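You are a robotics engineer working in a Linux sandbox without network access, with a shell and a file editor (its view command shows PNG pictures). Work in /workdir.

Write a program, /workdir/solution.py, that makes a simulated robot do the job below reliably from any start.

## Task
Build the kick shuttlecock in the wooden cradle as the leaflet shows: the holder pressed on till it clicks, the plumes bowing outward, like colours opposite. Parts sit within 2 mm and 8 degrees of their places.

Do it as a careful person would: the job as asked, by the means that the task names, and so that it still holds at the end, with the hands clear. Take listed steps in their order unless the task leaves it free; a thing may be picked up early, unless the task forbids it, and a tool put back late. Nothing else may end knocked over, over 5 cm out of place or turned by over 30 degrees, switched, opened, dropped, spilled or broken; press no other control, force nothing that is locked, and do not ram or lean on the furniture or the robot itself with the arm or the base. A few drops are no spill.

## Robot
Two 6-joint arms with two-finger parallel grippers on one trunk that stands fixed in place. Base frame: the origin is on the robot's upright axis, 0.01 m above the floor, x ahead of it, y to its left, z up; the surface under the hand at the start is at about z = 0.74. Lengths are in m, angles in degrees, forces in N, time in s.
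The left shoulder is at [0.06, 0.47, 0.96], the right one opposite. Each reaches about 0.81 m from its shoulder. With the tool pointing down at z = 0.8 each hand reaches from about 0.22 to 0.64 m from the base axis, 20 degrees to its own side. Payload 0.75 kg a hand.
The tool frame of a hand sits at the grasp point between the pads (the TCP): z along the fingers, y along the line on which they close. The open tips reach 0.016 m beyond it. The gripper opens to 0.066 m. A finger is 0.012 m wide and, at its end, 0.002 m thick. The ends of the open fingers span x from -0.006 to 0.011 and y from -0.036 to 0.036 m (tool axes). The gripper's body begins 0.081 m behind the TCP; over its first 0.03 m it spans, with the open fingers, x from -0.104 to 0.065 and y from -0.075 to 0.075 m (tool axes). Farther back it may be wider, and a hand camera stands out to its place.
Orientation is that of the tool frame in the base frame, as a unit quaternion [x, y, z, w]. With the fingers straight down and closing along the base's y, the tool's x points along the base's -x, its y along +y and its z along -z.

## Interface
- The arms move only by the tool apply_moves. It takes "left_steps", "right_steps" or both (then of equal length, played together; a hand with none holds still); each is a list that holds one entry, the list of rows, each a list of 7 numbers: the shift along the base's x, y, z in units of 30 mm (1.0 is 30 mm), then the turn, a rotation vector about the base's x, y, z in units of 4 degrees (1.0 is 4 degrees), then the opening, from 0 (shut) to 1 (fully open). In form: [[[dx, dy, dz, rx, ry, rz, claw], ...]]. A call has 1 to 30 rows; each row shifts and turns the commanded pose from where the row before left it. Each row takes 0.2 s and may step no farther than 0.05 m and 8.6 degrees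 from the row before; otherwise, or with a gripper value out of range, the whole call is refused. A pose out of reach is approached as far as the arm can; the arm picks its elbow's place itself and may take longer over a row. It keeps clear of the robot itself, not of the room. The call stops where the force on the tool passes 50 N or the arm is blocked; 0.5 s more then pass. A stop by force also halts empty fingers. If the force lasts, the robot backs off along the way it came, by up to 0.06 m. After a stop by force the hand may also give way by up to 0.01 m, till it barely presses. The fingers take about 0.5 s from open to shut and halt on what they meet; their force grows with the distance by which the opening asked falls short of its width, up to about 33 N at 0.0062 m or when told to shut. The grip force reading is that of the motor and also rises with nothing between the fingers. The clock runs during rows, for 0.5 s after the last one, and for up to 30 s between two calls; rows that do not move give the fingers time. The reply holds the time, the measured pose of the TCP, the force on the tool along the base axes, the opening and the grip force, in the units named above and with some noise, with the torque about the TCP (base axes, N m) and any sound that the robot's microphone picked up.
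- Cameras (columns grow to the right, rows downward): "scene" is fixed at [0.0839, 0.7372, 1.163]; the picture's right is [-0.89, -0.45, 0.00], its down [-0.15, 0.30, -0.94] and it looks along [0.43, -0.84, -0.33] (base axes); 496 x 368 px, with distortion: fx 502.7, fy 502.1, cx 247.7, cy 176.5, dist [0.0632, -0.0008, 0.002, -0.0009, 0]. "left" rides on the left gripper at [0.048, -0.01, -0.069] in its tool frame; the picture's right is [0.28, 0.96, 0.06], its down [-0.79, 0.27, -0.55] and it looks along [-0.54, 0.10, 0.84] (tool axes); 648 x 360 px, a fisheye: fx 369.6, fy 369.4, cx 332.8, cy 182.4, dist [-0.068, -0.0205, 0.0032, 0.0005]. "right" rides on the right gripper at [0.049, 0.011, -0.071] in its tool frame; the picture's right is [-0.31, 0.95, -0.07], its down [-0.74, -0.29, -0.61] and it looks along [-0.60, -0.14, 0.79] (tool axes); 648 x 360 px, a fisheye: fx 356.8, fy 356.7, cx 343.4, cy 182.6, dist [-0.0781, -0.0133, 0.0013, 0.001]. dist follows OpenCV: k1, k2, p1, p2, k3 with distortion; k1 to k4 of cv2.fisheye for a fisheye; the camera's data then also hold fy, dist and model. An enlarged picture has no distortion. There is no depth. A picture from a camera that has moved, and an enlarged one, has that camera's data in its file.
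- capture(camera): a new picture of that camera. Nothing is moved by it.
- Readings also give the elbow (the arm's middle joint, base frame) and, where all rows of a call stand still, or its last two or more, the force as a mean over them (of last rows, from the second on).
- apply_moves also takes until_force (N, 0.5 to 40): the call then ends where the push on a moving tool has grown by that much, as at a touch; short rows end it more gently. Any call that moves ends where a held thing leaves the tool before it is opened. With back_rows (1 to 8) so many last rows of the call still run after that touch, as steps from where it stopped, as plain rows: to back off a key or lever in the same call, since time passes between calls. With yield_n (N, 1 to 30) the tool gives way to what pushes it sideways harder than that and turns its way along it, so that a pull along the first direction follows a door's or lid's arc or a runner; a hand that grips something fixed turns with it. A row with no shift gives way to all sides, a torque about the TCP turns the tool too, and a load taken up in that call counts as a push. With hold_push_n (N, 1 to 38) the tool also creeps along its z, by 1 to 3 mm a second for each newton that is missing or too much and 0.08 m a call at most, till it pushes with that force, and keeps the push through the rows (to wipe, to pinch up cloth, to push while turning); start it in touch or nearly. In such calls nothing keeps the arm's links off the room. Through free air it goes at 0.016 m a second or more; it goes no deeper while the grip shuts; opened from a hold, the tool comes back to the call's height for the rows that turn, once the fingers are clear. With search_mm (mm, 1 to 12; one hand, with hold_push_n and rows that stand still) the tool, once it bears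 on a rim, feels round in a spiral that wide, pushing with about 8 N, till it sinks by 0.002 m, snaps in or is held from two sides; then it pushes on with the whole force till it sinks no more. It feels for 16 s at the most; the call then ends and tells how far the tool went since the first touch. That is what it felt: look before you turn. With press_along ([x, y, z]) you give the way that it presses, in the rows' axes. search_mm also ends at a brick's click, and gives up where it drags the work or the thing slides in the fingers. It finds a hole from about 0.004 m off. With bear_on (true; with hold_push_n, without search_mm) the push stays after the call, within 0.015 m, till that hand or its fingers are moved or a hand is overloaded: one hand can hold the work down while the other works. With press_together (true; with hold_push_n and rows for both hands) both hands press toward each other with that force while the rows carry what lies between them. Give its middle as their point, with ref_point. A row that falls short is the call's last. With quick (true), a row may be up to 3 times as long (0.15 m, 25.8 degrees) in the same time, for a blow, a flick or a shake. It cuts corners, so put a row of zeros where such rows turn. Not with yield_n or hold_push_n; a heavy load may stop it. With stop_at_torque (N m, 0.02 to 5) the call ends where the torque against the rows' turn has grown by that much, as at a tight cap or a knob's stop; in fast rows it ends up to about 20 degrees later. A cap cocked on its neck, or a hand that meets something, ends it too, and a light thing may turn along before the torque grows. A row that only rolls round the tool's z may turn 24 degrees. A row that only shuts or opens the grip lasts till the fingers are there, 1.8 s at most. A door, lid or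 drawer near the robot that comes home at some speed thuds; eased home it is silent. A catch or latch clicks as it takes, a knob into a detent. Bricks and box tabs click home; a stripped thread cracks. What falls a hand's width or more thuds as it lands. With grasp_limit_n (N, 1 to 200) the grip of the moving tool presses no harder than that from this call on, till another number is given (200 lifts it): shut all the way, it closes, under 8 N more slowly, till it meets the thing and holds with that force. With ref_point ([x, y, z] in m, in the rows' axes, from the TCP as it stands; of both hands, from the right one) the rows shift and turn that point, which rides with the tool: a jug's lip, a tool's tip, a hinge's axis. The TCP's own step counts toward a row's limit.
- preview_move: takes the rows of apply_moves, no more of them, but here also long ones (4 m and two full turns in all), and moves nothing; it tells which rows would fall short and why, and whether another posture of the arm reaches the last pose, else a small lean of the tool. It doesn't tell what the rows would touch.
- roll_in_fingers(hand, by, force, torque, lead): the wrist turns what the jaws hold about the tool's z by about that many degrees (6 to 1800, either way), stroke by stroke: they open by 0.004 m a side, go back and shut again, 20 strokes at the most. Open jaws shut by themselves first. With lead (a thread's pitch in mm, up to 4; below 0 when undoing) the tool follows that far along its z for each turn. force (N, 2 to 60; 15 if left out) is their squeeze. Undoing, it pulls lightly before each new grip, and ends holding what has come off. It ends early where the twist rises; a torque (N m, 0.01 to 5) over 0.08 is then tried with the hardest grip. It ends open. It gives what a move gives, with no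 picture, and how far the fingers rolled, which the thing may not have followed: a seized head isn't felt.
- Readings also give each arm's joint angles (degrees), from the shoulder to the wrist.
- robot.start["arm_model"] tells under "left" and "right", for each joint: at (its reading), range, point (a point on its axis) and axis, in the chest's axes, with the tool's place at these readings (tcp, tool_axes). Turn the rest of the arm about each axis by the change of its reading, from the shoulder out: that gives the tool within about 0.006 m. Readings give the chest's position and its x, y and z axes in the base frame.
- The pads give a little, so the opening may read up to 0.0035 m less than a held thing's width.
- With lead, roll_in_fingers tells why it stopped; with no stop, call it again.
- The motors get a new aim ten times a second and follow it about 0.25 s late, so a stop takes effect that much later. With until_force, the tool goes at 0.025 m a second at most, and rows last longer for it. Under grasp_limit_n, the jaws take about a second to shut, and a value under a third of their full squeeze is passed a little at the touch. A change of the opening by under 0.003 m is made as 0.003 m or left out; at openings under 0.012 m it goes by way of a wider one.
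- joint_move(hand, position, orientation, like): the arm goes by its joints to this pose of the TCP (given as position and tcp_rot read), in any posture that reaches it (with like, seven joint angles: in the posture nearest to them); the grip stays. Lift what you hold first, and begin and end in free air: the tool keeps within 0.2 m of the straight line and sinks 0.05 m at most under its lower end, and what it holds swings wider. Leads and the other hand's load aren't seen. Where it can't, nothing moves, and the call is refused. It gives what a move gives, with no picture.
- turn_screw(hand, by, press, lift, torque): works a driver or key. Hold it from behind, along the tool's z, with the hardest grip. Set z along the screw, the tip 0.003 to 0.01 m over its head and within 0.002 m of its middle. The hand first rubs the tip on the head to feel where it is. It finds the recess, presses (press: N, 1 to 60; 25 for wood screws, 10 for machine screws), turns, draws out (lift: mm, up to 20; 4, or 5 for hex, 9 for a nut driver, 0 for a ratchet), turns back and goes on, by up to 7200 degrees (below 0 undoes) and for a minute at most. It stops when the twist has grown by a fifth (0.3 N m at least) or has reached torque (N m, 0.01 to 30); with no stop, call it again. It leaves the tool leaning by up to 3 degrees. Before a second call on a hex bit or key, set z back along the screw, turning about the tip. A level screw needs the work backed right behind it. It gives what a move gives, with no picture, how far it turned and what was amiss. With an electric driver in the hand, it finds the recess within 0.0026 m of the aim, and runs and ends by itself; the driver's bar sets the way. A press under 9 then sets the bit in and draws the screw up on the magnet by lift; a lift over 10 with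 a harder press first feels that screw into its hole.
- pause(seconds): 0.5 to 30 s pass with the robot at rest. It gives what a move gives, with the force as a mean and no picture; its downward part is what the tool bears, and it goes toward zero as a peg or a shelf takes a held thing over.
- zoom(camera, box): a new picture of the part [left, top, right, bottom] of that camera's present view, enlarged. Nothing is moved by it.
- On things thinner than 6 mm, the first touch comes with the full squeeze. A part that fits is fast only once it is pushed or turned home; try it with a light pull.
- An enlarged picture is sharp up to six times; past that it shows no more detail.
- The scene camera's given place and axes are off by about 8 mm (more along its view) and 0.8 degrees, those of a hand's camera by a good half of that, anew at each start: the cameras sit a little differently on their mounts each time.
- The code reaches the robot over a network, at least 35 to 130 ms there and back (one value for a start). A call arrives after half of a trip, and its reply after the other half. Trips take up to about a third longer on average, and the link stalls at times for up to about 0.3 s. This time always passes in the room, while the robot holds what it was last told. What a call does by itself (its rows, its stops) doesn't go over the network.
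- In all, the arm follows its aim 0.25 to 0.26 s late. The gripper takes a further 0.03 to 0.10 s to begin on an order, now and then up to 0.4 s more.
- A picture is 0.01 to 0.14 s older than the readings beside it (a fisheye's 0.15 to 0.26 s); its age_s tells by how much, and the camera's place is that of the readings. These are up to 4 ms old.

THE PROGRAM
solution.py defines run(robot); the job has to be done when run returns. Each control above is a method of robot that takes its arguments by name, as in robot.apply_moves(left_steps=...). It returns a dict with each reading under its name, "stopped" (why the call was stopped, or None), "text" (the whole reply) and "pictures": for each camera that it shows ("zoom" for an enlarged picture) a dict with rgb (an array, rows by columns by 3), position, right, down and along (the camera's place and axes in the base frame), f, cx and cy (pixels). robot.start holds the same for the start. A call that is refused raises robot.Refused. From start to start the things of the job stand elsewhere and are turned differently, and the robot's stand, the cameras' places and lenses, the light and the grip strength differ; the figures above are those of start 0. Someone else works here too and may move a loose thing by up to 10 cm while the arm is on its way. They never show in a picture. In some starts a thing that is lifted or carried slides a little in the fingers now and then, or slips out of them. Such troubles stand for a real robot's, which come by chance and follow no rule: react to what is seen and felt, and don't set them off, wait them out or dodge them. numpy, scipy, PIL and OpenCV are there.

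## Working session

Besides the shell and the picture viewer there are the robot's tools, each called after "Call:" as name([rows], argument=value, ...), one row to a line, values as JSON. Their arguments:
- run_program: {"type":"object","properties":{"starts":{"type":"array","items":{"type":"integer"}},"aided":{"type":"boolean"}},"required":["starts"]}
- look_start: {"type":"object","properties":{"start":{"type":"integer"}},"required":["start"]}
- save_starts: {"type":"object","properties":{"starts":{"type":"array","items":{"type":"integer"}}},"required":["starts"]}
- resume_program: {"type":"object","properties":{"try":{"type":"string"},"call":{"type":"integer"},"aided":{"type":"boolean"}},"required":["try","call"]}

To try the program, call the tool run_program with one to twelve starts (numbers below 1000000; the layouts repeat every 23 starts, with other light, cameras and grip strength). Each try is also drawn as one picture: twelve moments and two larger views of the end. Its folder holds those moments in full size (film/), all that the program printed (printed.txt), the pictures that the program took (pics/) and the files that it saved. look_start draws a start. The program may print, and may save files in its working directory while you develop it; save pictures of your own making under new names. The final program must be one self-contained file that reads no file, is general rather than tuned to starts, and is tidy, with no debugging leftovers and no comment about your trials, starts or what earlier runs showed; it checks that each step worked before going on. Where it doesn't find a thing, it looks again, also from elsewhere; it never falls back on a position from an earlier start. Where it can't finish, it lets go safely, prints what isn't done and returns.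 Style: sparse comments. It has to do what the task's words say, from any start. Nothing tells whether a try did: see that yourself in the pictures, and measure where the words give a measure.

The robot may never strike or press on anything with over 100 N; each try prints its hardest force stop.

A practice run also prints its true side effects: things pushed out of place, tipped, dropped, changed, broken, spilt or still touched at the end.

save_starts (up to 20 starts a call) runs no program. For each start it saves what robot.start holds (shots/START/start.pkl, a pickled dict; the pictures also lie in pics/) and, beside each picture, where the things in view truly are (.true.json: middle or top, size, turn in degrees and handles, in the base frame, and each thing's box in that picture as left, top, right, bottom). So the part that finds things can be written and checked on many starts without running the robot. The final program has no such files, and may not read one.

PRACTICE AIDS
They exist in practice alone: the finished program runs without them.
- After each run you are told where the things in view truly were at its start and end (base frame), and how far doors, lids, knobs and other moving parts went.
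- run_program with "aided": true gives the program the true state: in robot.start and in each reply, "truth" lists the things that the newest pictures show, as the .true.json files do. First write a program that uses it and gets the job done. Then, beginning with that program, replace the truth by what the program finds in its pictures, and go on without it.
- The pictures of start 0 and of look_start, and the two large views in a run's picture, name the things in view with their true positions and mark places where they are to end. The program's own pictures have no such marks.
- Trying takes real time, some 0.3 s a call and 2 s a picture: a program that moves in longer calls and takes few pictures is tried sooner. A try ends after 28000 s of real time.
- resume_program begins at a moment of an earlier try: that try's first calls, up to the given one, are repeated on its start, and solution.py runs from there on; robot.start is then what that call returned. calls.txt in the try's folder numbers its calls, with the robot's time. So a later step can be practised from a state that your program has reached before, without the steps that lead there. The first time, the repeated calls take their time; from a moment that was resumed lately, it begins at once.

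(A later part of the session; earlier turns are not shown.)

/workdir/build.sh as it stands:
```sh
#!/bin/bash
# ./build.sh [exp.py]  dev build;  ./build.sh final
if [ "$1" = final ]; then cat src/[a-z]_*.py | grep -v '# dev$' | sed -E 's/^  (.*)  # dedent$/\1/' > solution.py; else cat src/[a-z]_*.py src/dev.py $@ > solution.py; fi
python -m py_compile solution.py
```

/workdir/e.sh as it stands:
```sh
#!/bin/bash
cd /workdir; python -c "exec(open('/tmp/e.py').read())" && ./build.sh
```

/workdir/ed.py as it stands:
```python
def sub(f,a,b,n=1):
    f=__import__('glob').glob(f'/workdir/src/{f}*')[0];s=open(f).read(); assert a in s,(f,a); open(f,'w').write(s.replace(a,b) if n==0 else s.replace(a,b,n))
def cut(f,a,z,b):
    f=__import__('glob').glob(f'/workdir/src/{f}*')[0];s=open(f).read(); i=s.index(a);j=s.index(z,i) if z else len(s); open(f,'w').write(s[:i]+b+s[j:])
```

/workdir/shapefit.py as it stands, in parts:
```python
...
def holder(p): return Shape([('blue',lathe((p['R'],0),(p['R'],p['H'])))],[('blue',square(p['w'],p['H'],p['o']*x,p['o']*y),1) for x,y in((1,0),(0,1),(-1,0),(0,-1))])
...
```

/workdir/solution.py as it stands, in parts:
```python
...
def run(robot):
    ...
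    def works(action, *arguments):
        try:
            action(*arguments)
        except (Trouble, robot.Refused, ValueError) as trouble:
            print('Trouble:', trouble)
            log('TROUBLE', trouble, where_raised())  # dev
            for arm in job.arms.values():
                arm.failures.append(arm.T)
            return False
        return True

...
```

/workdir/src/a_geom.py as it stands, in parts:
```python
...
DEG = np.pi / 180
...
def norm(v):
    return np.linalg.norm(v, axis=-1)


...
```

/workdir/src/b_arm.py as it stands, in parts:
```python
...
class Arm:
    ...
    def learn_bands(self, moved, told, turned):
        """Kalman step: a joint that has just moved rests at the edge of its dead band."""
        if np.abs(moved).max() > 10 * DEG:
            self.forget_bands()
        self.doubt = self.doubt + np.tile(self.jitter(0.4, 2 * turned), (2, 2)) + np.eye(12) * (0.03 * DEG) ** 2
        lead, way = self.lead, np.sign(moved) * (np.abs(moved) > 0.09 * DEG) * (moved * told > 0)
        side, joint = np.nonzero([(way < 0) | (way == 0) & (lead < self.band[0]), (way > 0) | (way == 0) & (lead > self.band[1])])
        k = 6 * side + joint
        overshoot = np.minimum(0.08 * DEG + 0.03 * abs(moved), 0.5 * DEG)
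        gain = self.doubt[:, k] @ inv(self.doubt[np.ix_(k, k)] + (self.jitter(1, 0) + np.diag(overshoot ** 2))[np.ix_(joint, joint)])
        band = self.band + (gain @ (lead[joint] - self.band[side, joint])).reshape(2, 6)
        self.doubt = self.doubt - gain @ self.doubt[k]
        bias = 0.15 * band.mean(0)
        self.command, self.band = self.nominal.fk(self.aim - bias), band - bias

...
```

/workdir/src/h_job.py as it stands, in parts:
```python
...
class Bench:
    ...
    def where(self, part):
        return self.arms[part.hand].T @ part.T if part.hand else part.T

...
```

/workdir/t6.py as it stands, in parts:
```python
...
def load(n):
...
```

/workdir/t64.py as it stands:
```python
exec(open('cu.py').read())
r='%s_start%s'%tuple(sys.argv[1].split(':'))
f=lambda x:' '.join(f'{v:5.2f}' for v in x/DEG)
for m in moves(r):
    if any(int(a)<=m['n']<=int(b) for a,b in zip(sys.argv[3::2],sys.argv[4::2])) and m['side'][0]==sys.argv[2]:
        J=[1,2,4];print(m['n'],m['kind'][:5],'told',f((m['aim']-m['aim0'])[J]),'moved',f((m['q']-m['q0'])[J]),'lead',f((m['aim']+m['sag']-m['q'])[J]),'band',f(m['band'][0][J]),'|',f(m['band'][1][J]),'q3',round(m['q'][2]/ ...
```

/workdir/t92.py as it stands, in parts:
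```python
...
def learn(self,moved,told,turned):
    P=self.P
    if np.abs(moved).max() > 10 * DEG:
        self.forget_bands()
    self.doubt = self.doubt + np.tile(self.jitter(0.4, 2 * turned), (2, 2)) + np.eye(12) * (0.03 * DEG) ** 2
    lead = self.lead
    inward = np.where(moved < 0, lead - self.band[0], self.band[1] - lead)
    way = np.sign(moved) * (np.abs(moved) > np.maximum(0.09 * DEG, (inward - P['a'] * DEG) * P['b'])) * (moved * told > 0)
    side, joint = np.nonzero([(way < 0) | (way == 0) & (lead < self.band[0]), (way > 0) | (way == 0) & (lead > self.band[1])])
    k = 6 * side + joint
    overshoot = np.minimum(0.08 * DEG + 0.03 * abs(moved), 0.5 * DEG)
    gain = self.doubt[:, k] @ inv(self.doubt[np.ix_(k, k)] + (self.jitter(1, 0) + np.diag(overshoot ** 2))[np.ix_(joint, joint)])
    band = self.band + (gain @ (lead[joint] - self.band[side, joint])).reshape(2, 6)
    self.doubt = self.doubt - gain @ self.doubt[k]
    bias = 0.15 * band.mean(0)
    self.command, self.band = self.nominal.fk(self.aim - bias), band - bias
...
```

```bash
cd /workdir; cat > /tmp/e.py <<'E'
from ed import *
sub('b_', """        lead, way = self.lead, np.sign(moved) * (np.abs(moved) > 0.09 * DEG) * (moved * told > 0)
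""", """        lead = self.lead
        surprise = np.where(moved < 0, lead - self.band[0], self.band[1] - lead) - 0.3 * DEG
        way = np.sign(moved) * (np.abs(moved) > np.maximum(surprise, 0.09 * DEG)) * (moved * told > 0)
""")
E
./e.sh; export OMP_NUM_THREADS=1; for s in l r; do python t64.py 052:52 $s 370 384 | tail -4; python t64.py 053:74 $s 60 70 | tail -3; done; python t64.py 052:86 l 696 704 750 758
```

```text
379 creep told -0.27  0.31 -0.03 moved  0.00 -0.02  0.05 lead -0.26  0.01  0.36 band -0.64 -0.89  0.10 |  1.01  0.05  0.29 q3 48
380 creep told  0.20  0.01 -0.11 moved  0.02 -0.03 -0.03 lead -0.12  0.12  0.25 band -0.65 -0.88  0.09 |  1.01  0.07  0.29 q3 48
381 grip told -0.00  0.00 -0.00 moved  0.02  0.06 -0.17 lead -0.16  0.12  0.39 band -0.69 -0.79  0.05 |  0.97  0.16  0.25 q3 48
382 glide told -4.10  0.16  2.99 moved -2.96  0.16  3.47 lead -1.34  0.19 -0.14 band -0.66 -0.92  0.21 |  1.01  0.08  0.29 q3 48
66 creep told  1.17 -1.49  0.13 moved  1.18 -1.56  0.18 lead  0.90 -0.80  0.37 band -0.66 -0.79  0.24 |  0.88  0.20  0.42 q3 56
68 grip told  0.00 -0.00  0.00 moved -0.01 -0.11  0.21 lead  0.89 -0.65  0.11 band -0.68 -0.74  0.18 |  0.87  0.27  0.35 q3 55
69 glide told -5.22  1.13  3.24 moved -3.19  0.48  3.25 lead -1.16  0.03  0.08 band -0.69 -0.67  0.08 |  0.86  0.37  0.23 q3 56
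384 grip told  0.00 -0.00  0.00 moved -0.13  0.18  0.08 lead -0.48  0.61 -0.25 band -0.52 -0.26 -0.24 |  0.30  0.59 -0.06 q3 90
696 glide told  2.85 -3.89  5.66 moved  3.15 -4.33  5.32 lead  0.52  0.04  0.12 band -0.71 -0.37 -0.36 |  0.74  0.48 -0.20 q3 59
697 creep told -0.19  0.04 -0.01 moved -0.02  0.05 -0.01 lead  0.36 -0.00  0.15 band -0.74 -0.22 -0.23 |  0.67  0.61 -0.05 q3 59
698 creep told -0.44 -1.01 -0.56 moved  0.01 -1.51 -0.54 lead -0.09  0.48  0.14 band -0.71 -0.28 -0.08 |  0.70  0.55  0.10 q3 58
699 creep told -0.72  1.31  0.14 moved -0.04  1.26  0.02 lead -0.75  0.45  0.23 band -0.86  0.02  0.03 |  0.59  0.79  0.13 q3 59
700 creep told  0.36 -0.15  0.22 moved  0.05 -0.02  0.21 lead -0.43  0.29  0.23 band -0.82 -0.25  0.02 |  0.68  0.66  0.17 q3 59
701 creep told -0.32  0.17 -0.11 moved -0.01  0.01 -0.03 lead -0.73  0.42  0.13 band -0.79 -0.34  0.01 |  0.71  0.55  0.17 q3 59
704 creep told  0.82  1.50  0.19 moved  0.03  1.09  0.20 lead  0.06  0.83  0.10 band -0.75 -0.42 -0.01 |  0.74  0.47  0.15 q3 60
750 creep told  0.23 -1.94  0.12 moved -0.01 -0.71  0.06 lead -0.24 -0.48  0.15 band -0.33 -0.44 -0.07 |  0.68  0.55  0.22 q3 56
753 creep told  1.11  2.88  0.96 moved  0.10  2.19  0.98 lead  0.74  0.20  0.08 band -0.35 -0.46 -0.08 |  0.67  0.55  0.21 q3 58
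756 glide told  1.15 -0.97  0.12 moved  1.40 -0.66  0.58 lead  0.47 -0.10 -0.39 band -0.32 -0.55 -0.10 |  0.67  0.41  0.15 q3 57
757 grip told  0.00 -0.00 -0.00 moved  0.02 -0.00 -0.01 lead  0.45 -0.15 -0.31 band -0.54 -0.17 -0.47 |  0.46  0.78 -0.26 q3 57
758 glide told -8.71 14.27  3.66 moved -7.08 13.42  3.60 lead -1.25  0.63 -0.25 band -0.53 -0.22 -0.42 |  0.46  0.74 -0.20 q3 71
```

```bash
cd /workdir; ./build.sh final; sed -n 1,22p solution.py; grep -c '"""' solution.py; grep -n '"""' solution.py | grep -i "start\|trial\|tried\|earlier\|run \|seen in" | cut -c1-170; sed -n '/def check_hold/,/def hand_over/p' solution.py
```

```text
from collections import Counter
from functools import cached_property, lru_cache, reduce

import cv2
import numpy as np
from scipy import ndimage, sparse
from scipy.sparse.csgraph import dijkstra
from scipy.sparse.linalg import spsolve
from scipy.spatial import ConvexHull, cKDTree
from scipy.spatial.distance import cdist
from scipy.spatial.transform import Rotation

SIDES = ('left', 'right')
UP = np.array([0.0, 0.0, 1.0])
DEG = np.pi / 180
MM = 0.001


class Trouble(Exception):
    """A step that did not work."""


109
1340:        """How far things would be pushed aside by points that go from the start to each of the ends."""
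1694:        """Fits a part and the stack to the views; where the part matches badly, it is tried from other starts too."""
1986:        """Notes which of the parts that are due have been seen in their seats."""
    def check_hold(self, part, watched=False):
        """Finds how a part lies in the fingers, from more sides while that is not clear."""
        arm, expected = self.arms[part.hand], part.T
        views = [self.look_at(a, part) for a in (arm, arm.other)[:1 + watched]]
        while part.fills(arm.gap):
            self.refit(part, views, 5 * MM, np.array([0.01, 1.5, 1.5])[:len(views)] * MM, part.slips((1, 30, 120)[len(views) - 1]))
            if part.merit > (GOOD, 0.47, FAINT)[len(views) - 1] and part.match > FAIR:
                return
            if len(views) == 3:
                break
            part.T = expected
            self.watch(part, self.skin(part).mean(0), views[-1].T[:3, 3], [arm.T], 0.14)
            views.append(self.look_at(arm.other, part))
        raise Lost(part)

    def take(self, part, cost, arm, grasp, opening):
        if cost >= HOPELESS:
            raise Trouble(f'no hand can take the {part.name} to its place')
        self.go(arm.other, PARK)
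        self.spread(arm, opening)
        self.go(arm, arm.chain.ik(short_of(part.T @ grasp)))
        self.close_on(arm, part, grasp)

    def lift(self, part):
        arm = self.arms[part.hand]
        arm.glide(shifted(arm.T, 0.035 * UP))
        self.check_hold(part)

    def takings(self, part, onward):
        """The cost of each grasp for the other hand while this one holds the part."""
        G, hand = grasps(part).held, hand_shape(part.opening)
        cost = onward + handover_cost(part, inv(part.T)[None], G)[0]
        likely, rest = np.split(np.argsort(cost), [120])
        cost[rest], relative = np.inf, part.T @ G[likely]
        room = np.minimum(*(hand_clearance(T, hand, hand.points) for T in (relative, inv(relative))))
        cost[likely] += np.where(room > -MM, tightness(room), np.inf)
        return cost

    def meeting(self, part, grasp):
        """A posture for the holding arm in which the other can take the part with this grasp."""
        giver = self.arms[part.hand]
        places = self.rng.uniform((0.3, -0.2, 0.1), (0.5, 0.2, 0.3), (8000, 3)) + self.table * UP
        given = pose(Rotation.random(8000, self.rng).as_matrix(), places)
        q, p = (arm.chain.ik(np.array([T, backed(T, 0.05)])) for arm, T in ((giver, given), (giver.other, given @ part.T @ grasp)))
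        cost = strain(giver.chain, q).max(0) + strain(giver.other.chain, p).max(0) + 3 * (places[:, 2] - self.table)
        cost += np.exp(2.5 + overhang(self.edges, places) / 0.04) + np.exp(2 - norm(places - self.cradle.T[:3, 3] - 0.1 * UP) / 0.05)
        for k in np.argsort(cost)[:np.sum(cost < HOPELESS)][:150]:
            if self.space(giver, beside=arm_points(giver.other, p[0, k], False)).clearance(q[:, k]).min() > 0.9 * AMPLE:
                if self.space(giver.other, part, arm_points(giver, q[0, k], False)).clearance(p[:, k]).min() > 0.9 * AMPLE:
                    return q[0, k]
        raise Trouble(f'there is no room to hand the {part.name} over')

    def hand_over(self, part, grasp):
```

```bash
cd /workdir; cat > /tmp/e.py <<'E'
from ed import *
sub('h_', "except (Trouble, robot.Refused, ValueError) as trouble:", "except Exception as trouble:")
sub('a_', "from collections import Counter\n", '"""Builds the kick shuttlecock in its cradle: one hand puts each part in while the other hand\'s camera guides it."""\nfrom collections import Counter\n')
E
./e.sh; ./build.sh final; head -5 solution.py; tail -24 solution.py; rm -rf old/src_054; cp -r src old/src_054; cp solution.py old/final_054.py; free -m | head -2
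```

```text
"""Builds the kick shuttlecock in its cradle: one hand puts each part in while the other hand's camera guides it."""
from collections import Counter
from functools import cached_property, lru_cache, reduce

import cv2
            arm.grip(OPEN)


def run(robot):
    job, failures = Job(robot), Counter()

    def works(action, *arguments):
        try:
            action(*arguments)
        except Exception as trouble:
            print('Trouble:', trouble)
            for arm in job.arms.values():
                arm.failures.append(arm.T)
            return False
        return True

    while not works(job.build, failures[len(job.seated())]):
        failures[len(job.seated())] += 1
        if max(failures.values()) == PATIENCE:
            break
    if not any(works(job.withdraw) for _ in range(4)):
        print('Not done: the hands are not clear.')
    missing = [p.name for p in job.order if p.seat is None]
    print('Not done: ' + ', '.join(missing) if missing else 'The shuttlecock is built.')
               total        used        free      shared  buff/cache   available
Mem:            3983         392        3237          13         619        3590
```

Call:
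run_program(starts=[70,71,88,89,91,75,76,77,78,81])

```text
start 70: the program ran to its end; ended at 1272 s after 661 calls; force stops 0; side effects: none; picture: runs/054_start70/film.png
truly, at the start (base frame, m): rubber foot middle [0.278, -0.188, 0.763], turned -87.0 degrees; steel washer middle [0.432, -0.006, 0.768], turned -91.0 degrees; red disc middle [0.363, 0.007, 0.769], turned -102.0 degrees; yellow disc middle [0.501, -0.018, 0.769], turned 68.0 degrees; pink plume middle [0.46, 0.074, 0.754], turned 66.0 degrees; green plume middle [0.496, -0.152, 0.763], turned 50.0 degrees; pink plume middle [0.34, -0.101, 0.754], turned -174.0 degrees; green plume middle [0.577, -0.128, 0.754], turned 99.0 degrees; feather holder middle [0.272, -0.021, 0.763], turned 48.0 degrees; feather block middle [0.43, -0.223, 0.761], turned -111.0 degrees; peg board middle [0.438, -0.007, 0.762], turned -100.0 degrees; tension disc middle [0.516, 0.15, 0.77], turned 55.0 degrees; tension buffer middle [0.574, 0.108, 0.764], turned 55.0 degrees; tension disc middle [0.554, 0.203, 0.77], turned 55.0 degrees; thread guide middle [0.636, 0.064, 0.789], turned 55.0 degrees; parts board middle [0.597, 0.132, 0.763], turned -125.0 degrees
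truly, at the end (base frame, m): rubber foot middle [0.441, -0.095, 0.774], turned -146.0 degrees; steel washer middle [0.441, -0.095, 0.772], turned -89.0 degrees; red disc middle [0.442, -0.096, 0.775], turned -116.0 degrees; yellow disc middle [0.442, -0.095, 0.777], turned 100.0 degrees; pink plume middle [0.436, -0.126, 0.851], turned -98.0 degrees; green plume middle [0.472, -0.097, 0.851], turned -8.0 degrees; pink plume middle [0.443, -0.065, 0.851], turned 82.0 degrees; green plume middle [0.411, -0.091, 0.851], turned 172.0 degrees; feather holder middle [0.441, -0.095, 0.791], turned 82.0 degrees; folded red t-shirt middle [0.465, -0.507, 0.781], turned -100.0 degrees; folded red t-shirt middle [0.469, -0.504, 0.76], turned -102.0 degrees; feather block middle [0.43, -0.223, 0.761], turned -111.0 degrees; spool seat middle [0.607, 0.596, 0.755], turned 105.0 degrees
The shuttlecock is built.

start 71: the program ran to its end; ended at 1196 s after 674 calls; force stops 0; side effects: none; picture: runs/054_start71/film.png
truly, at the start (base frame, m): rubber foot middle [0.503, 0.018, 0.762], turned -94.0 degrees; steel washer middle [0.465, 0.093, 0.768], turned 125.0 degrees; red disc middle [0.398, 0.092, 0.768], turned 106.0 degrees; yellow disc middle [0.533, 0.094, 0.768], turned 99.0 degrees; pink plume middle [0.587, -0.188, 0.753], turned 56.0 degrees; green plume middle [0.259, -0.127, 0.753], turned 129.0 degrees; pink plume middle [0.341, 0.031, 0.753], turned -155.0 degrees; green plume middle [0.49, -0.073, 0.753], turned 75.0 degrees; feather holder middle [0.3, 0.106, 0.762], turned 52.0 degrees; peg board middle [0.471, 0.093, 0.761], turned -89.0 degrees; feather block middle [0.398, -0.156, 0.76], turned -98.0 degrees; tension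 disc middle [0.567, 0.215, 0.769], turned 95.0 degrees; tension disc middle [0.562, 0.276, 0.769], turned 95.0 degrees; tension buffer middle [0.634, 0.221, 0.764], turned 95.0 degrees; brass pillar middle [0.629, 0.282, 0.773], turned 95.0 degrees; parts board middle [0.636, 0.252, 0.762], turned -85.0 degrees
truly, at the end (base frame, m): rubber foot middle [0.437, -0.015, 0.774], turned -166.0 degrees; steel washer middle [0.437, -0.015, 0.772], turned 126.0 degrees; red disc middle [0.437, -0.015, 0.774], turned -170.0 degrees; yellow disc middle [0.437, -0.015, 0.776], turned 115.0 degrees; pink plume middle [0.444, 0.014, 0.846], turned 84.0 degrees; green plume middle [0.466, -0.014, 0.846], turned -6.0 degrees; pink plume middle [0.436, -0.044, 0.846], turned -96.0 degrees; green plume middle [0.408, -0.012, 0.846], turned 174.0 degrees; feather holder middle [0.437, -0.015, 0.79], turned -6.0 degrees; folded red t-shirt middle [0.489, -0.424, 0.781], turned -96.0 degrees; folded red t-shirt middle [0.492, -0.421, 0.76], turned -99.0 degrees; tension disc middle [0.562, 0.276, 0.769], turned 95.0 degrees
The shuttlecock is built.

start 88: the program ran to its end; ended at 1432 s after 688 calls; force stops 0; side effects: none; picture: runs/054_start88/film.png
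truly, at the start (base frame, m): rubber foot middle [0.547, -0.073, 0.769], turned -28.0 degrees; steel washer middle [0.464, 0.004, 0.775], turned 86.0 degrees; red disc middle [0.535, -0.001, 0.776], turned -108.0 degrees; yellow disc middle [0.395, 0.007, 0.776], turned -101.0 degrees; pink plume middle [0.299, -0.028, 0.761], turned -11.0 degrees; green plume middle [0.414, -0.181, 0.761], turned 72.0 degrees; pink plume middle [0.636, -0.15, 0.761], turned -76.0 degrees; green plume middle [0.449, -0.053, 0.77], turned -139.0 degrees; feather holder middle [0.395, -0.059, 0.769], turned -167.0 degrees; feather block middle [0.513, -0.245, 0.767], turned -92.0 degrees; peg board middle [0.471, 0.003, 0.768], turned -93.0 degrees; tension disc middle [0.529, 0.086, 0.775], turned 98.0 degrees; tension disc middle [0.521, 0.145, 0.775], turned 98.0 degrees; brass pillar middle [0.586, 0.155, 0.78], turned 98.0 degrees; tension buffer middle [0.594, 0.095, 0.77], turned 98.0 degrees
truly, at the end (base frame, m): rubber foot middle [0.458, -0.123, 0.781], turned 18.0 degrees; steel washer middle [0.458, -0.123, 0.779], turned 128.0 degrees; red disc middle [0.458, -0.123, 0.781], turned -47.0 degrees; yellow disc middle [0.457, -0.123, 0.784], turned -130.0 degrees; pink plume middle [0.458, -0.092, 0.857], turned 87.0 degrees; green plume middle [0.427, -0.118, 0.857], turned 177.0 degrees; pink plume middle [0.453, -0.153, 0.857], turned -93.0 degrees; green plume middle [0.488, -0.12, 0.857], turned -3.0 degrees; feather holder middle [0.458, -0.123, 0.798], turned 177.0 degrees; folded red t-shirt middle [0.535, -0.528, 0.787], turned -92.0 degrees; folded red t-shirt middle [0.538, -0.524, 0.767], turned -95.0 degrees; feather block middle [0.513, -0.245, 0.767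], turned -92.0 degrees
Trouble: the feather holder is not where it was expected
The shuttlecock is built.

start 89: the program ran to its end; ended at 1656 s after 852 calls; force stops 0; side effects: none; picture: runs/054_start89/film.png
truly, at the start (base frame, m): rubber foot middle [0.398, -0.155, 0.772], turned -47.0 degrees; steel washer middle [0.432, -0.074, 0.778], turned 73.0 degrees; red disc middle [0.364, -0.066, 0.778], turned -104.0 degrees; yellow disc middle [0.5, -0.083, 0.778], turned -91.0 degrees; pink plume middle [0.462, -0.34, 0.764], turned 68.0 degrees; green plume middle [0.56, -0.193, 0.775], turned 58.0 degrees; pink plume middle [0.509, -0.144, 0.77], turned -54.0 degrees; green plume middle [0.649, -0.281, 0.764], turned -49.0 degrees; feather holder middle [0.519, -0.012, 0.772], turned 176.0 degrees; peg board middle [0.437, -0.075, 0.771], turned -97.0 degrees; feather block middle [0.49, -0.293, 0.77], turned -101.0 degrees; folded red t-shirt middle [0.527, -0.59, 0.791], turned -100.0 degrees; folded red t-shirt middle [0.531, -0.586, 0.77], turned -102.0 degrees; tension disc middle [0.667, 0.055, 0.779], turned 128.0 degrees; tension disc middle [0.704, 0.008, 0.779], turned 128.0 degrees; brass pillar middle [0.719, 0.095, 0.783], turned 128.0 degrees
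truly, at the end (base frame, m): rubber foot middle [0.502, -0.178, 0.784], turned -61.0 degrees; steel washer middle [0.502, -0.178, 0.782], turned 13.0 degrees; red disc middle [0.503, -0.177, 0.784], turned -152.0 degrees; yellow disc middle [0.503, -0.177, 0.787], turned -164.0 degrees; pink plume middle [0.505, -0.148, 0.858], turned 80.0 degrees; green plume middle [0.531, -0.185, 0.858], turned -10.0 degrees; pink plume middle [0.499, -0.207, 0.858], turned -100.0 degrees; green plume middle [0.473, -0.173, 0.858], turned 170.0 degrees; feather holder middle [0.502, -0.178, 0.801], turned -100.0 degrees; folded red t-shirt middle [0.527, -0.59, 0.791], turned -100.0 degrees; folded red t-shirt middle [0.531, -0.586, 0.77], turned -102.0 degrees; feather block middle [0.49, -0.293, 0.77], turned -101.0 degrees
Trouble: the yellow disc is not in its place
Trouble: the green plume is not in its place
The shuttlecock is built.

start 91: the program ran to its end; ended at 1544 s after 849 calls; force stops 0; side effects: none; picture: runs/054_start91/film.png
truly, at the start (base frame, m): rubber foot middle [0.226, -0.251, 0.768], turned -163.0 degrees; steel washer middle [0.484, -0.018, 0.774], turned 90.0 degrees; red disc middle [0.554, -0.03, 0.774], turned 78.0 degrees; yellow disc middle [0.413, -0.007, 0.774], turned -94.0 degrees; pink plume middle [0.583, -0.248, 0.76], turned -51.0 degrees; green plume middle [0.366, -0.164, 0.768], turned -77.0 degrees; pink plume middle [0.432, -0.224, 0.76], turned -114.0 degrees; green plume middle [0.584, -0.387, 0.754], turned 171.0 degrees; feather holder middle [0.303, -0.01, 0.768], turned 146.0 degrees; feather block middle [0.419, -0.27, 0.766], turned 77.0 degrees; folded red t-shirt middle [0.443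, -0.568, 0.786], turned -102.0 degrees; peg board middle [0.49, -0.019, 0.767], turned -100.0 degrees; folded red t-shirt middle [0.447, -0.565, 0.765], turned -105.0 degrees; tension disc middle [0.543, 0.109, 0.774], turned 73.0 degrees; tension disc middle [0.561, 0.167, 0.774], turned 73.0 degrees; tension buffer middle [0.606, 0.09, 0.768], turned 73.0 degrees
truly, at the end (base frame, m): rubber foot middle [0.437, -0.156, 0.78], turned -64.0 degrees; steel washer middle [0.436, -0.156, 0.778], turned 128.0 degrees; red disc middle [0.436, -0.156, 0.78], turned 146.0 degrees; yellow disc middle [0.436, -0.156, 0.783], turned -68.0 degrees; pink plume middle [0.437, -0.125, 0.858], turned 86.0 degrees; green plume middle [0.468, -0.162, 0.858], turned -4.0 degrees; pink plume middle [0.434, -0.187, 0.858], turned -94.0 degrees; green plume middle [0.405, -0.156, 0.858], turned 176.0 degrees; feather holder middle [0.437, -0.156, 0.798], turned 176.0 degrees; folded red t-shirt middle [0.443, -0.568, 0.786], turned -102.0 degrees; folded red t-shirt middle [0.447, -0.565, 0.765], turned -105.0 degrees; feather block middle [0.419, -0.27, 0.766], turned 77.0 degrees
Trouble: the pink plume does not go in
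The shuttlecock is built.

start 75: the program ran to its end; ended at 1422 s after 718 calls; force stops 0; side effects: none; picture: runs/054_start75/film.png
truly, at the start (base frame, m): rubber foot middle [0.318, 0.059, 0.754], turned 139.0 degrees; steel washer middle [0.458, 0.16, 0.76], turned 122.0 degrees; red disc middle [0.531, 0.183, 0.761], turned -56.0 degrees; yellow disc middle [0.386, 0.137, 0.761], turned 124.0 degrees; pink plume middle [0.605, 0.046, 0.745], turned -23.0 degrees; green plume middle [0.69, 0.092, 0.745], turned -175.0 degrees; pink plume middle [0.494, -0.16, 0.745], turned -118.0 degrees; green plume middle [0.459, -0.031, 0.745], turned 120.0 degrees; feather holder middle [0.318, -0.038, 0.754], turned 9.0 degrees; peg board middle [0.464, 0.162, 0.753], turned -73.0 degrees; feather block middle [0.527, -0.087, 0.752], turned -79.0 degrees; tension disc middle [0.504, 0.272, 0.761], turned 112.0 degrees; tension disc middle [0.479, 0.335, 0.761], turned 112.0 degrees; tension buffer middle [0.572, 0.3, 0.755], turned 112.0 degrees; brass pillar middle [0.548, 0.362, 0.763], turned 112.0 degrees; parts board middle [0.565, 0.333, 0.753], turned -68.0 degrees
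truly, at the end (base frame, m): rubber foot middle [0.499, 0.037, 0.767], turned -141.0 degrees; steel washer middle [0.499, 0.037, 0.764], turned 66.0 degrees; red disc middle [0.499, 0.037, 0.767], turned -23.0 degrees; yellow disc middle [0.499, 0.037, 0.77], turned -83.0 degrees; pink plume middle [0.508, 0.006, 0.849], turned -76.0 degrees; green plume middle [0.53, 0.049, 0.849], turned 14.0 degrees; pink plume middle [0.495, 0.07, 0.849], turned 105.0 degrees; green plume middle [0.466, 0.033, 0.849], turned -165.0 degrees; feather holder middle [0.499, 0.037, 0.785], turned 14.0 degrees; tension disc middle [0.479, 0.335, 0.761], turned 112.0 degrees; brass pillar middle [0.548, 0.362, 0.763], turned 112.0 degrees; tension disc middle [0.504, 0.272, 0.761], turned 112.0 degrees; brass thumb nut middle [0.622, 0.389, 0.757], turned 112.0 degrees; parts board middle [0.565, 0.333, 0.753], turned -68.0 degrees; thread guide middle [0.646, 0.329, 0.78], turned 112.0 degrees; tension buffer middle [0.572, 0.3, 0.755], turned 112.0 degrees
The shuttlecock is built.

start 76: the program ran to its end; ended at 1553 s after 802 calls; force stops 0; side effects: none; picture: runs/054_start76/film.png
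truly, at the start (base frame, m): rubber foot middle [0.348, 0.098, 0.757], turned -158.0 degrees; steel washer middle [0.513, 0.04, 0.763], turned -115.0 degrees; red disc middle [0.583, 0.037, 0.763], turned -59.0 degrees; yellow disc middle [0.442, 0.041, 0.763], turned 89.0 degrees; pink plume middle [0.593, -0.084, 0.749], turned 144.0 degrees; green plume middle [0.416, -0.162, 0.749], turned 54.0 degrees; pink plume middle [0.382, -0.03, 0.749], turned -103.0 degrees; green plume middle [0.608, -0.13, 0.746], turned 31.0 degrees; feather holder middle [0.282, -0.084, 0.757], turned -143.0 degrees; tension disc middle [0.526, 0.155, 0.763], turned 100.0 degrees; tension disc middle [0.515, 0.214, 0.763], turned 100.0 degrees; peg board middle [0.518, 0.039, 0.756], turned -91.0 degrees; feather block middle [0.497, -0.231, 0.755], turned -101.0 degrees; brass pillar middle [0.58, 0.226, 0.768], turned 100.0 degrees; tension buffer middle [0.591, 0.166, 0.758], turned 100.0 degrees; parts board middle [0.59, 0.197, 0.756], turned -80.0 degrees
truly, at the end (base frame, m): rubber foot middle [0.475, -0.084, 0.769], turned 144.0 degrees; steel washer middle [0.475, -0.084, 0.767], turned -99.0 degrees; red disc middle [0.475, -0.084, 0.769], turned -108.0 degrees; yellow disc middle [0.475, -0.084, 0.772], turned 153.0 degrees; pink plume middle [0.474, -0.115, 0.845], turned -93.0 degrees; green plume middle [0.505, -0.089, 0.845], turned -3.0 degrees; pink plume middle [0.473, -0.054, 0.845], turned 87.0 degrees; green plume middle [0.445, -0.08, 0.845], turned 177.0 degrees; feather holder middle [0.475, -0.084, 0.786], turned -93.0 degrees; folded red t-shirt middle [0.553, -0.49, 0.775], turned -92.0 degrees; folded red t-shirt middle [0.556, -0.486, 0.754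], turned -95.0 degrees; feather block middle [0.497, -0.231, 0.755], turned -101.0 degrees
Trouble: the rubber foot is not where it was expected
Trouble: the left hand has not got hold of the green plume
The shuttlecock is built.

start 77: the program ran to its end; ended at 1505 s after 815 calls; force stops 0; side effects: none; picture: runs/054_start77/film.png
truly, at the start (base frame, m): rubber foot middle [0.406, 0.32, 0.759], turned 67.0 degrees; steel washer middle [0.428, 0.228, 0.765], turned -50.0 degrees; red disc middle [0.494, 0.254, 0.766], turned 96.0 degrees; yellow disc middle [0.36, 0.202, 0.766], turned 117.0 degrees; pink plume middle [0.484, -0.081, 0.739], turned 76.0 degrees; green plume middle [0.321, -0.051, 0.746], turned 170.0 degrees; pink plume middle [0.631, 0.136, 0.749], turned 124.0 degrees; green plume middle [0.59, 0.089, 0.751], turned -77.0 degrees; feather holder middle [0.319, 0.086, 0.759], turned -37.0 degrees; peg board middle [0.432, 0.23, 0.758], turned -69.0 degrees; feather block middle [0.508, 0.007, 0.776], turned -91.0 degrees; tension disc middle [0.61, 0.373, 0.765], turned 126.0 degrees; tension disc middle [0.645, 0.323, 0.765], turned 126.0 degrees; brass pillar middle [0.664, 0.412, 0.769], turned 126.0 degrees; tension buffer middle [0.7, 0.362, 0.76], turned 126.0 degrees; parts board middle [0.686, 0.39, 0.758], turned -54.0 degrees
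truly, at the end (base frame, m): rubber foot middle [0.5, 0.123, 0.771], turned -36.0 degrees; steel washer middle [0.501, 0.122, 0.769], turned -133.0 degrees; red disc middle [0.501, 0.122, 0.771], turned 114.0 degrees; yellow disc middle [0.501, 0.122, 0.774], turned 137.0 degrees; pink plume middle [0.498, 0.091, 0.849], turned -89.0 degrees; green plume middle [0.532, 0.127, 0.849], turned 1.0 degrees; pink plume middle [0.5, 0.154, 0.849], turned 91.0 degrees; green plume middle [0.469, 0.12, 0.849], turned -179.0 degrees; feather holder middle [0.5, 0.123, 0.789], turned -89.0 degrees; tension disc middle [0.61, 0.373, 0.765], turned 126.0 degrees; folded red t-shirt middle [0.593, -0.279, 0.777], turned -90.0 degrees; peg board middle [0.432, 0.231, 0.758], turned -69.0 degrees; brass pillar middle [0.664, 0.412, 0.769], turned 126.0 degrees
Trouble: the pink plume is not where it was expected
The shuttlecock is built.

start 78: the program ran to its end; ended at 1651 s after 812 calls; force stops 0; side effects: none; picture: runs/054_start78/film.png
truly, at the start (base frame, m): 
truly, at the end (base frame, m): rubber foot middle [0.481, 0.02, 0.782], turned 37.0 degrees; steel washer middle [0.481, 0.02, 0.78], turned -11.0 degrees; red disc middle [0.481, 0.02, 0.782], turned -177.0 degrees; yellow disc middle [0.481, 0.02, 0.785], turned -150.0 degrees; pink plume middle [0.484, -0.011, 0.859], turned -92.0 degrees; green plume middle [0.512, 0.015, 0.859], turned -2.0 degrees; pink plume middle [0.478, 0.051, 0.859], turned 88.0 degrees; green plume middle [0.45, 0.025, 0.859], turned 178.0 degrees; feather holder middle [0.481, 0.02, 0.799], turned -2.0 degrees; folded red t-shirt middle [0.564, -0.384, 0.788], turned -91.0 degrees; folded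 red t-shirt middle [0.567, -0.38, 0.767], turned -94.0 degrees; tension disc middle [0.543, 0.263, 0.776], turned 115.0 degrees; brass pillar middle [0.603, 0.292, 0.779], turned 115.0 degrees
Trouble: the left arm was stopped: stopped in row 7 (left hand): the held thing left the tool; the commanded pose is now the measured one
The shuttlecock is built.

start 81: the program ran to its end; ended at 1704 s after 840 calls; force stops 0; side effects: none; picture: runs/054_start81/film.png
truly, at the start (base frame, m): rubber foot middle [0.315, -0.045, 0.766], turned -138.0 degrees; steel washer middle [0.512, -0.002, 0.772], turned -100.0 degrees; red disc middle [0.438, 0.017, 0.773], turned 71.0 degrees; yellow disc middle [0.585, -0.022, 0.773], turned 88.0 degrees; pink plume middle [0.654, -0.255, 0.759], turned -174.0 degrees; green plume middle [0.312, -0.215, 0.757], turned -167.0 degrees; pink plume middle [0.432, -0.071, 0.764], turned -36.0 degrees; green plume middle [0.597, -0.307, 0.757], turned -112.0 degrees; feather holder middle [0.28, 0.054, 0.766], turned -108.0 degrees; feather block middle [0.513, -0.233, 0.764], turned -98.0 degrees; folded red t-shirt middle [0.508, -0.536, 0.783], turned -97.0 degrees; peg board middle [0.517, -0.004, 0.765], turned -105.0 degrees; folded red t-shirt middle [0.511, -0.532, 0.762], turned -100.0 degrees; tension disc middle [0.607, 0.099, 0.772], turned 70.0 degrees; tension disc middle [0.629, 0.159, 0.772], turned 70.0 degrees; tension buffer middle [0.672, 0.075, 0.766], turned 70.0 degrees
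truly, at the end (base frame, m): rubber foot middle [0.464, -0.125, 0.779], turned 177.0 degrees; steel washer middle [0.464, -0.126, 0.777], turned -37.0 degrees; red disc middle [0.464, -0.125, 0.779], turned 88.0 degrees; yellow disc middle [0.464, -0.126, 0.782], turned 128.0 degrees; pink plume middle [0.463, -0.158, 0.861], turned -97.0 degrees; green plume middle [0.496, -0.129, 0.861], turned -7.0 degrees; pink plume middle [0.464, -0.092, 0.861], turned 83.0 degrees; green plume middle [0.43, -0.125, 0.861], turned 173.0 degrees; feather holder middle [0.464, -0.125, 0.797], turned -97.0 degrees; folded red t-shirt middle [0.508, -0.536, 0.783], turned -97.0 degrees; folded red t-shirt middle [0.511, -0.532, 0.762], turned -100.0 degrees; feather block middle [0.512, -0.233, 0.764], turned -98.0 degrees
Trouble: the yellow disc is not where it was expected
Trouble: the pink plume has turned in the fingers
The shuttlecock is built.
```

```bash
cd /workdir; cmp solution.py old/final_054.py && echo final-in-place; ls runs/054_start78; ls runs/054_start78/pics | wc -l; python - <<'E'
import re
for s in (78,89,88,76,77,81):
    L=[l.split() for l in open(f'/workdir/runs/054_start{s}/calls.txt') if l[0].isdigit()]
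    k=''.join('z' if l[3]=='zoom' else 'm' for l in L)
    print(s,[(L[m.start()][1],k[:m.start()].count('z'),m.group().count('z')) for m in re.finditer(r'(m{1,4}z){18,}',k)])
E
```

```text
final-in-place
calls.txt
film
film.png
pics
printed.txt
solution.py
622
78 [('3.9', 0, 29), ('288.3', 53, 29), ('488.6', 84, 32), ('1515.9', 284, 24)]
89 [('2.5', 0, 32), ('197.1', 32, 32), ('718.2', 158, 30), ('1511.6', 311, 26)]
88 [('3.7', 0, 29), ('453.7', 94, 32), ('1286.4', 241, 26)]
76 [('3.6', 0, 59), ('1419.2', 273, 26)]
77 [('4.3', 0, 30), ('609.0', 119, 30), ('1363.7', 261, 26)]
81 [('2.9', 0, 32), ('361.4', 79, 35), ('1566.5', 290, 26)]
```

View /workdir/runs/054_start78/film.png

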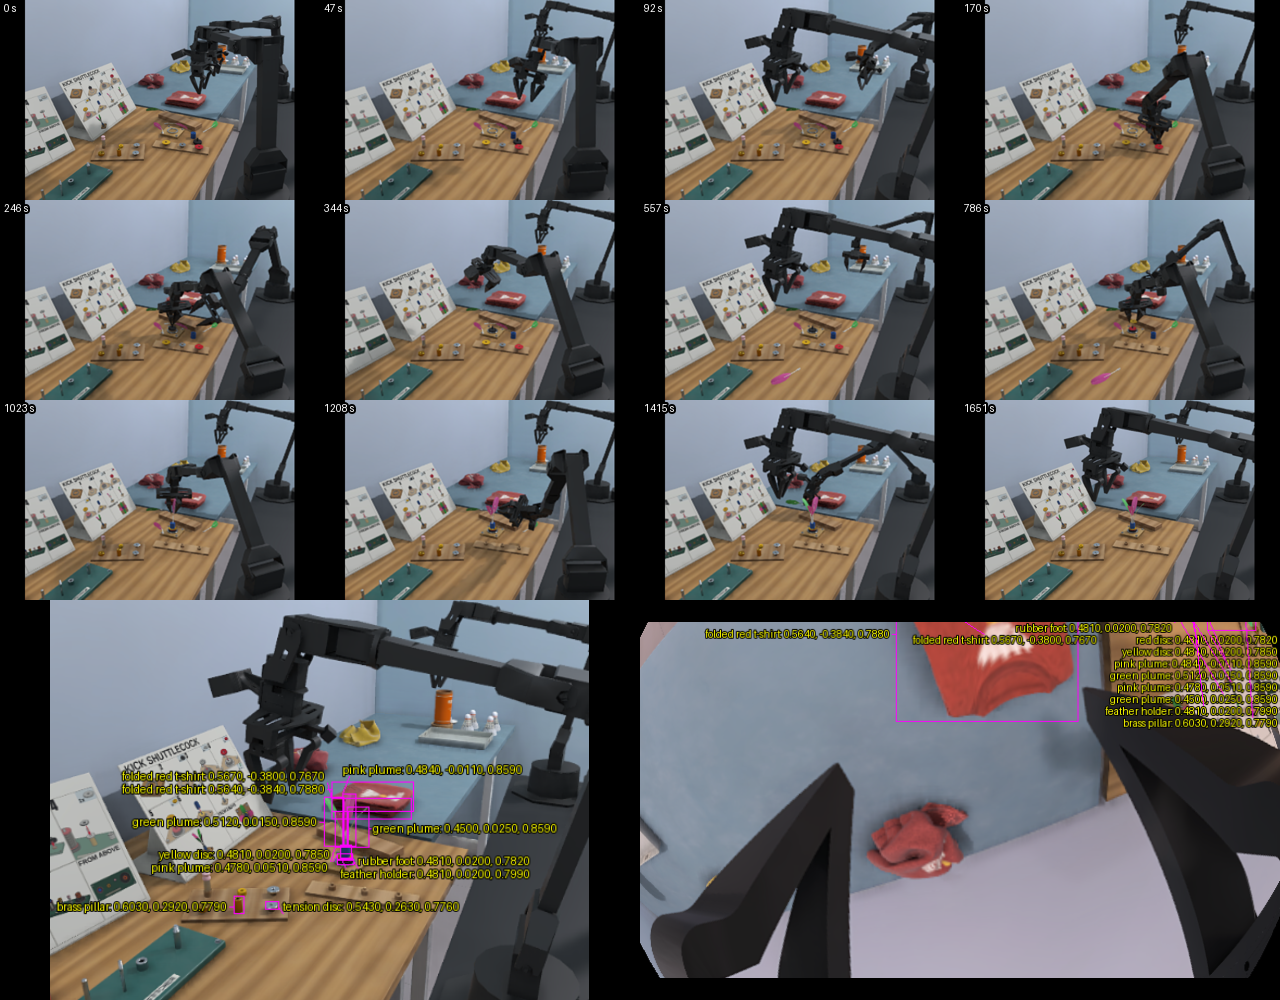

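View /workdir/runs/054_start89/film.png

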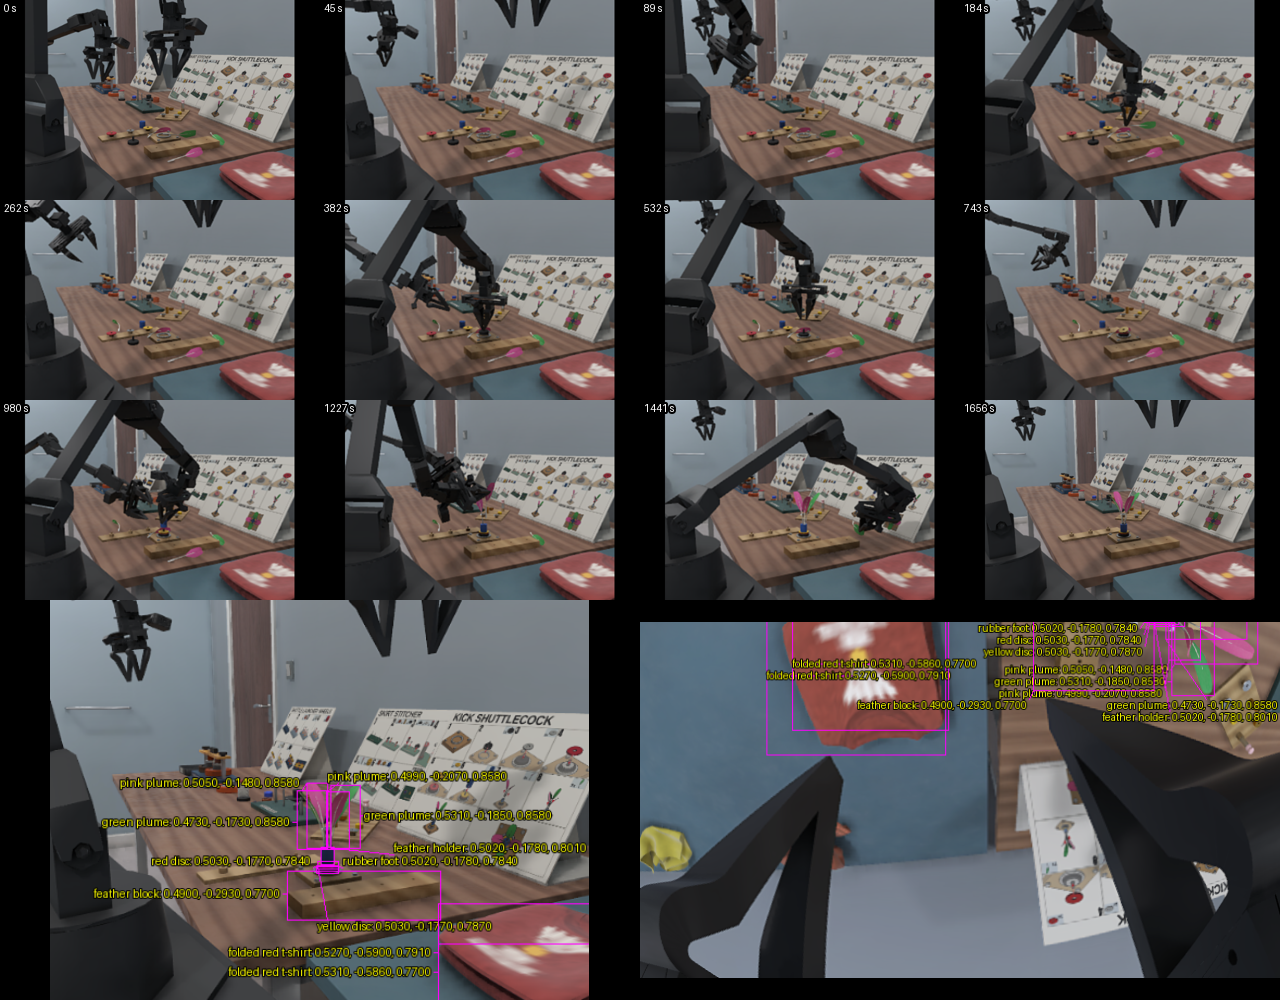

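```bash
cd /workdir; python - <<'E'
import cv2,glob,numpy as np
F=sorted(glob.glob('runs/054_start78/pics/*zoom*.png'))
ims=[]
for k in range(46,56):
    im=cv2.resize(cv2.imread(F[k]),(260,260));cv2.putText(im,str(k),(4,16),0,.6,(0,255,255));ims.append(im)
cv2.imwrite('/tmp/m.png',np.vstack([np.hstack(ims[:5]),np.hstack(ims[5:])]))
E
cat > t93.py <<'E'
import numpy as np,glob,pickle
# start: foot, washer, red, yellow, holder(+yaw), pink, green, pink, green (mm)
D={70:[(441,-95,774),(441,-95,772),(442,-96,775),(442,-95,777),(441,-95,791,82),(436,-126,851),(472,-97,851),(443,-65,851),(411,-91,851)],
71:[(437,-15,774),(437,-15,772),(437,-15,774),(437,-15,776),(437,-15,790,-6),(444,14,846),(466,-14,846),(436,-44,846),(408,-12,846)],
88:[(458,-123,781),(458,-123,779),(458,-123,781),(457,-123,784),(458,-123,798,177),(458,-92,857),(427,-118,857),(453,-153,857),(488,-120,857)],
89:[(502,-178,784),(502,-178,782),(503,-177,784),(503,-177,787),(502,-178,801,-100),(505,-148,858),(531,-185,858),(499,-207,858),(473,-173,858)],
91:[(437,-156,780),(436,-156,778),(436,-156,780),(436,-156,783),(437,-156,798,176),(437,-125,858),(468,-162,858),(434,-187,858),(405,-156,858)],
75:[(499,37,767),(499,37,764),(499,37,767),(499,37,770),(499,37,785,14),(508,6,849),(530,49,849),(495,70,849),(466,33,849)],
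76:[(475,-84,769),(475,-84,767),(475,-84,769),(475,-84,772),(475,-84,786,-93),(474,-115,845),(505,-89,845),(473,-54,845),(445,-80,845)],
77:[(500,123,771),(501,122,769),(501,122,771),(501,122,774),(500,123,789,-89),(498,91,849),(532,127,849),(500,154,849),(469,120,849)],
78:[(481,20,782),(481,20,780),(481,20,782),(481,20,785),(481,20,799,-2),(484,-11,859),(512,15,859),(478,51,859),(450,25,859)],
81:[(464,-125,779),(464,-126,777),(464,-125,779),(464,-126,782),(464,-125,797,-97),(463,-158,861),(496,-129,861),(464,-92,861),(430,-125,861)]}
for s,P in D.items():
    yaws=[]
    for r in glob.glob('runs/0[45]*_start*'):
        if int(r.split('start')[1].split('_')[0])%23==s%23 and glob.glob(r+'/ck*.pkl'):
            c=pickle.load(open(sorted(glob.glob(r+'/ck*.pkl'))[0],'rb'))['parts'][0]
            if c['T'] is not None: yaws.append((np.degrees(np.arctan2(c['T'][1,0],c['T'][0,0])),c['scale']))
    yaw,scale=np.median(yaws,axis=0);X=np.array([p[:3] for p in P],float);d=X-X[0]
    print(s,'stack off axis %.1f'%np.linalg.norm(d[1:5,:2],axis=1).max(),'heights/scale',(d[1:,2]/scale).round(0),'holder-cradle %.1f deg'%((P[4][3]-yaw+45)%90-45),'plume radius',(np.linalg.norm(d[5:,:2],axis=1)/scale).round(0))
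E
python t93.py
```

```text
70 stack off axis 1.4 heights/scale [-2.  1.  3. 17. 78. 78. 78. 78.] holder-cradle 2.9 deg plume radius [32. 32. 31. 31.]
71 stack off axis 0.0 heights/scale [-2.  0.  2. 17. 77. 77. 77. 77.] holder-cradle 0.8 deg plume radius [32. 31. 31. 31.]
88 stack off axis 1.0 heights/scale [-2.  0.  3. 17. 78. 78. 78. 78.] holder-cradle 0.5 deg plume radius [32. 32. 31. 31.]
89 stack off axis 1.4 heights/scale [-2.  0.  3. 18. 78. 78. 78. 78.] holder-cradle 0.8 deg plume radius [32. 31. 31. 31.]
91 stack off axis 1.0 heights/scale [-2.  0.  3. 18. 78. 78. 78. 78.] holder-cradle 9.5 deg plume radius [31. 31. 31. 32.]
75 stack off axis 0.0 heights/scale [-3.  0.  3. 17. 78. 78. 78. 78.] holder-cradle 1.9 deg plume radius [31. 31. 31. 31.]
76 stack off axis 0.0 heights/scale [-2.  0.  3. 17. 78. 78. 78. 78.] holder-cradle 0.3 deg plume radius [32. 31. 31. 31.]
77 stack off axis 1.4 heights/scale [-2.  0.  3. 18. 78. 78. 78. 78.] holder-cradle 1.9 deg plume radius [32. 32. 31. 31.]
78 stack off axis 0.0 heights/scale [-2.  0.  3. 17. 78. 78. 78. 78.] holder-cradle 0.5 deg plume radius [31. 32. 31. 32.]
81 stack off axis 1.0 heights/scale [-2.  0.  3. 17. 78. 78. 78. 78.] holder-cradle 0.8 deg plume radius [31. 31. 31. 32.]
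```

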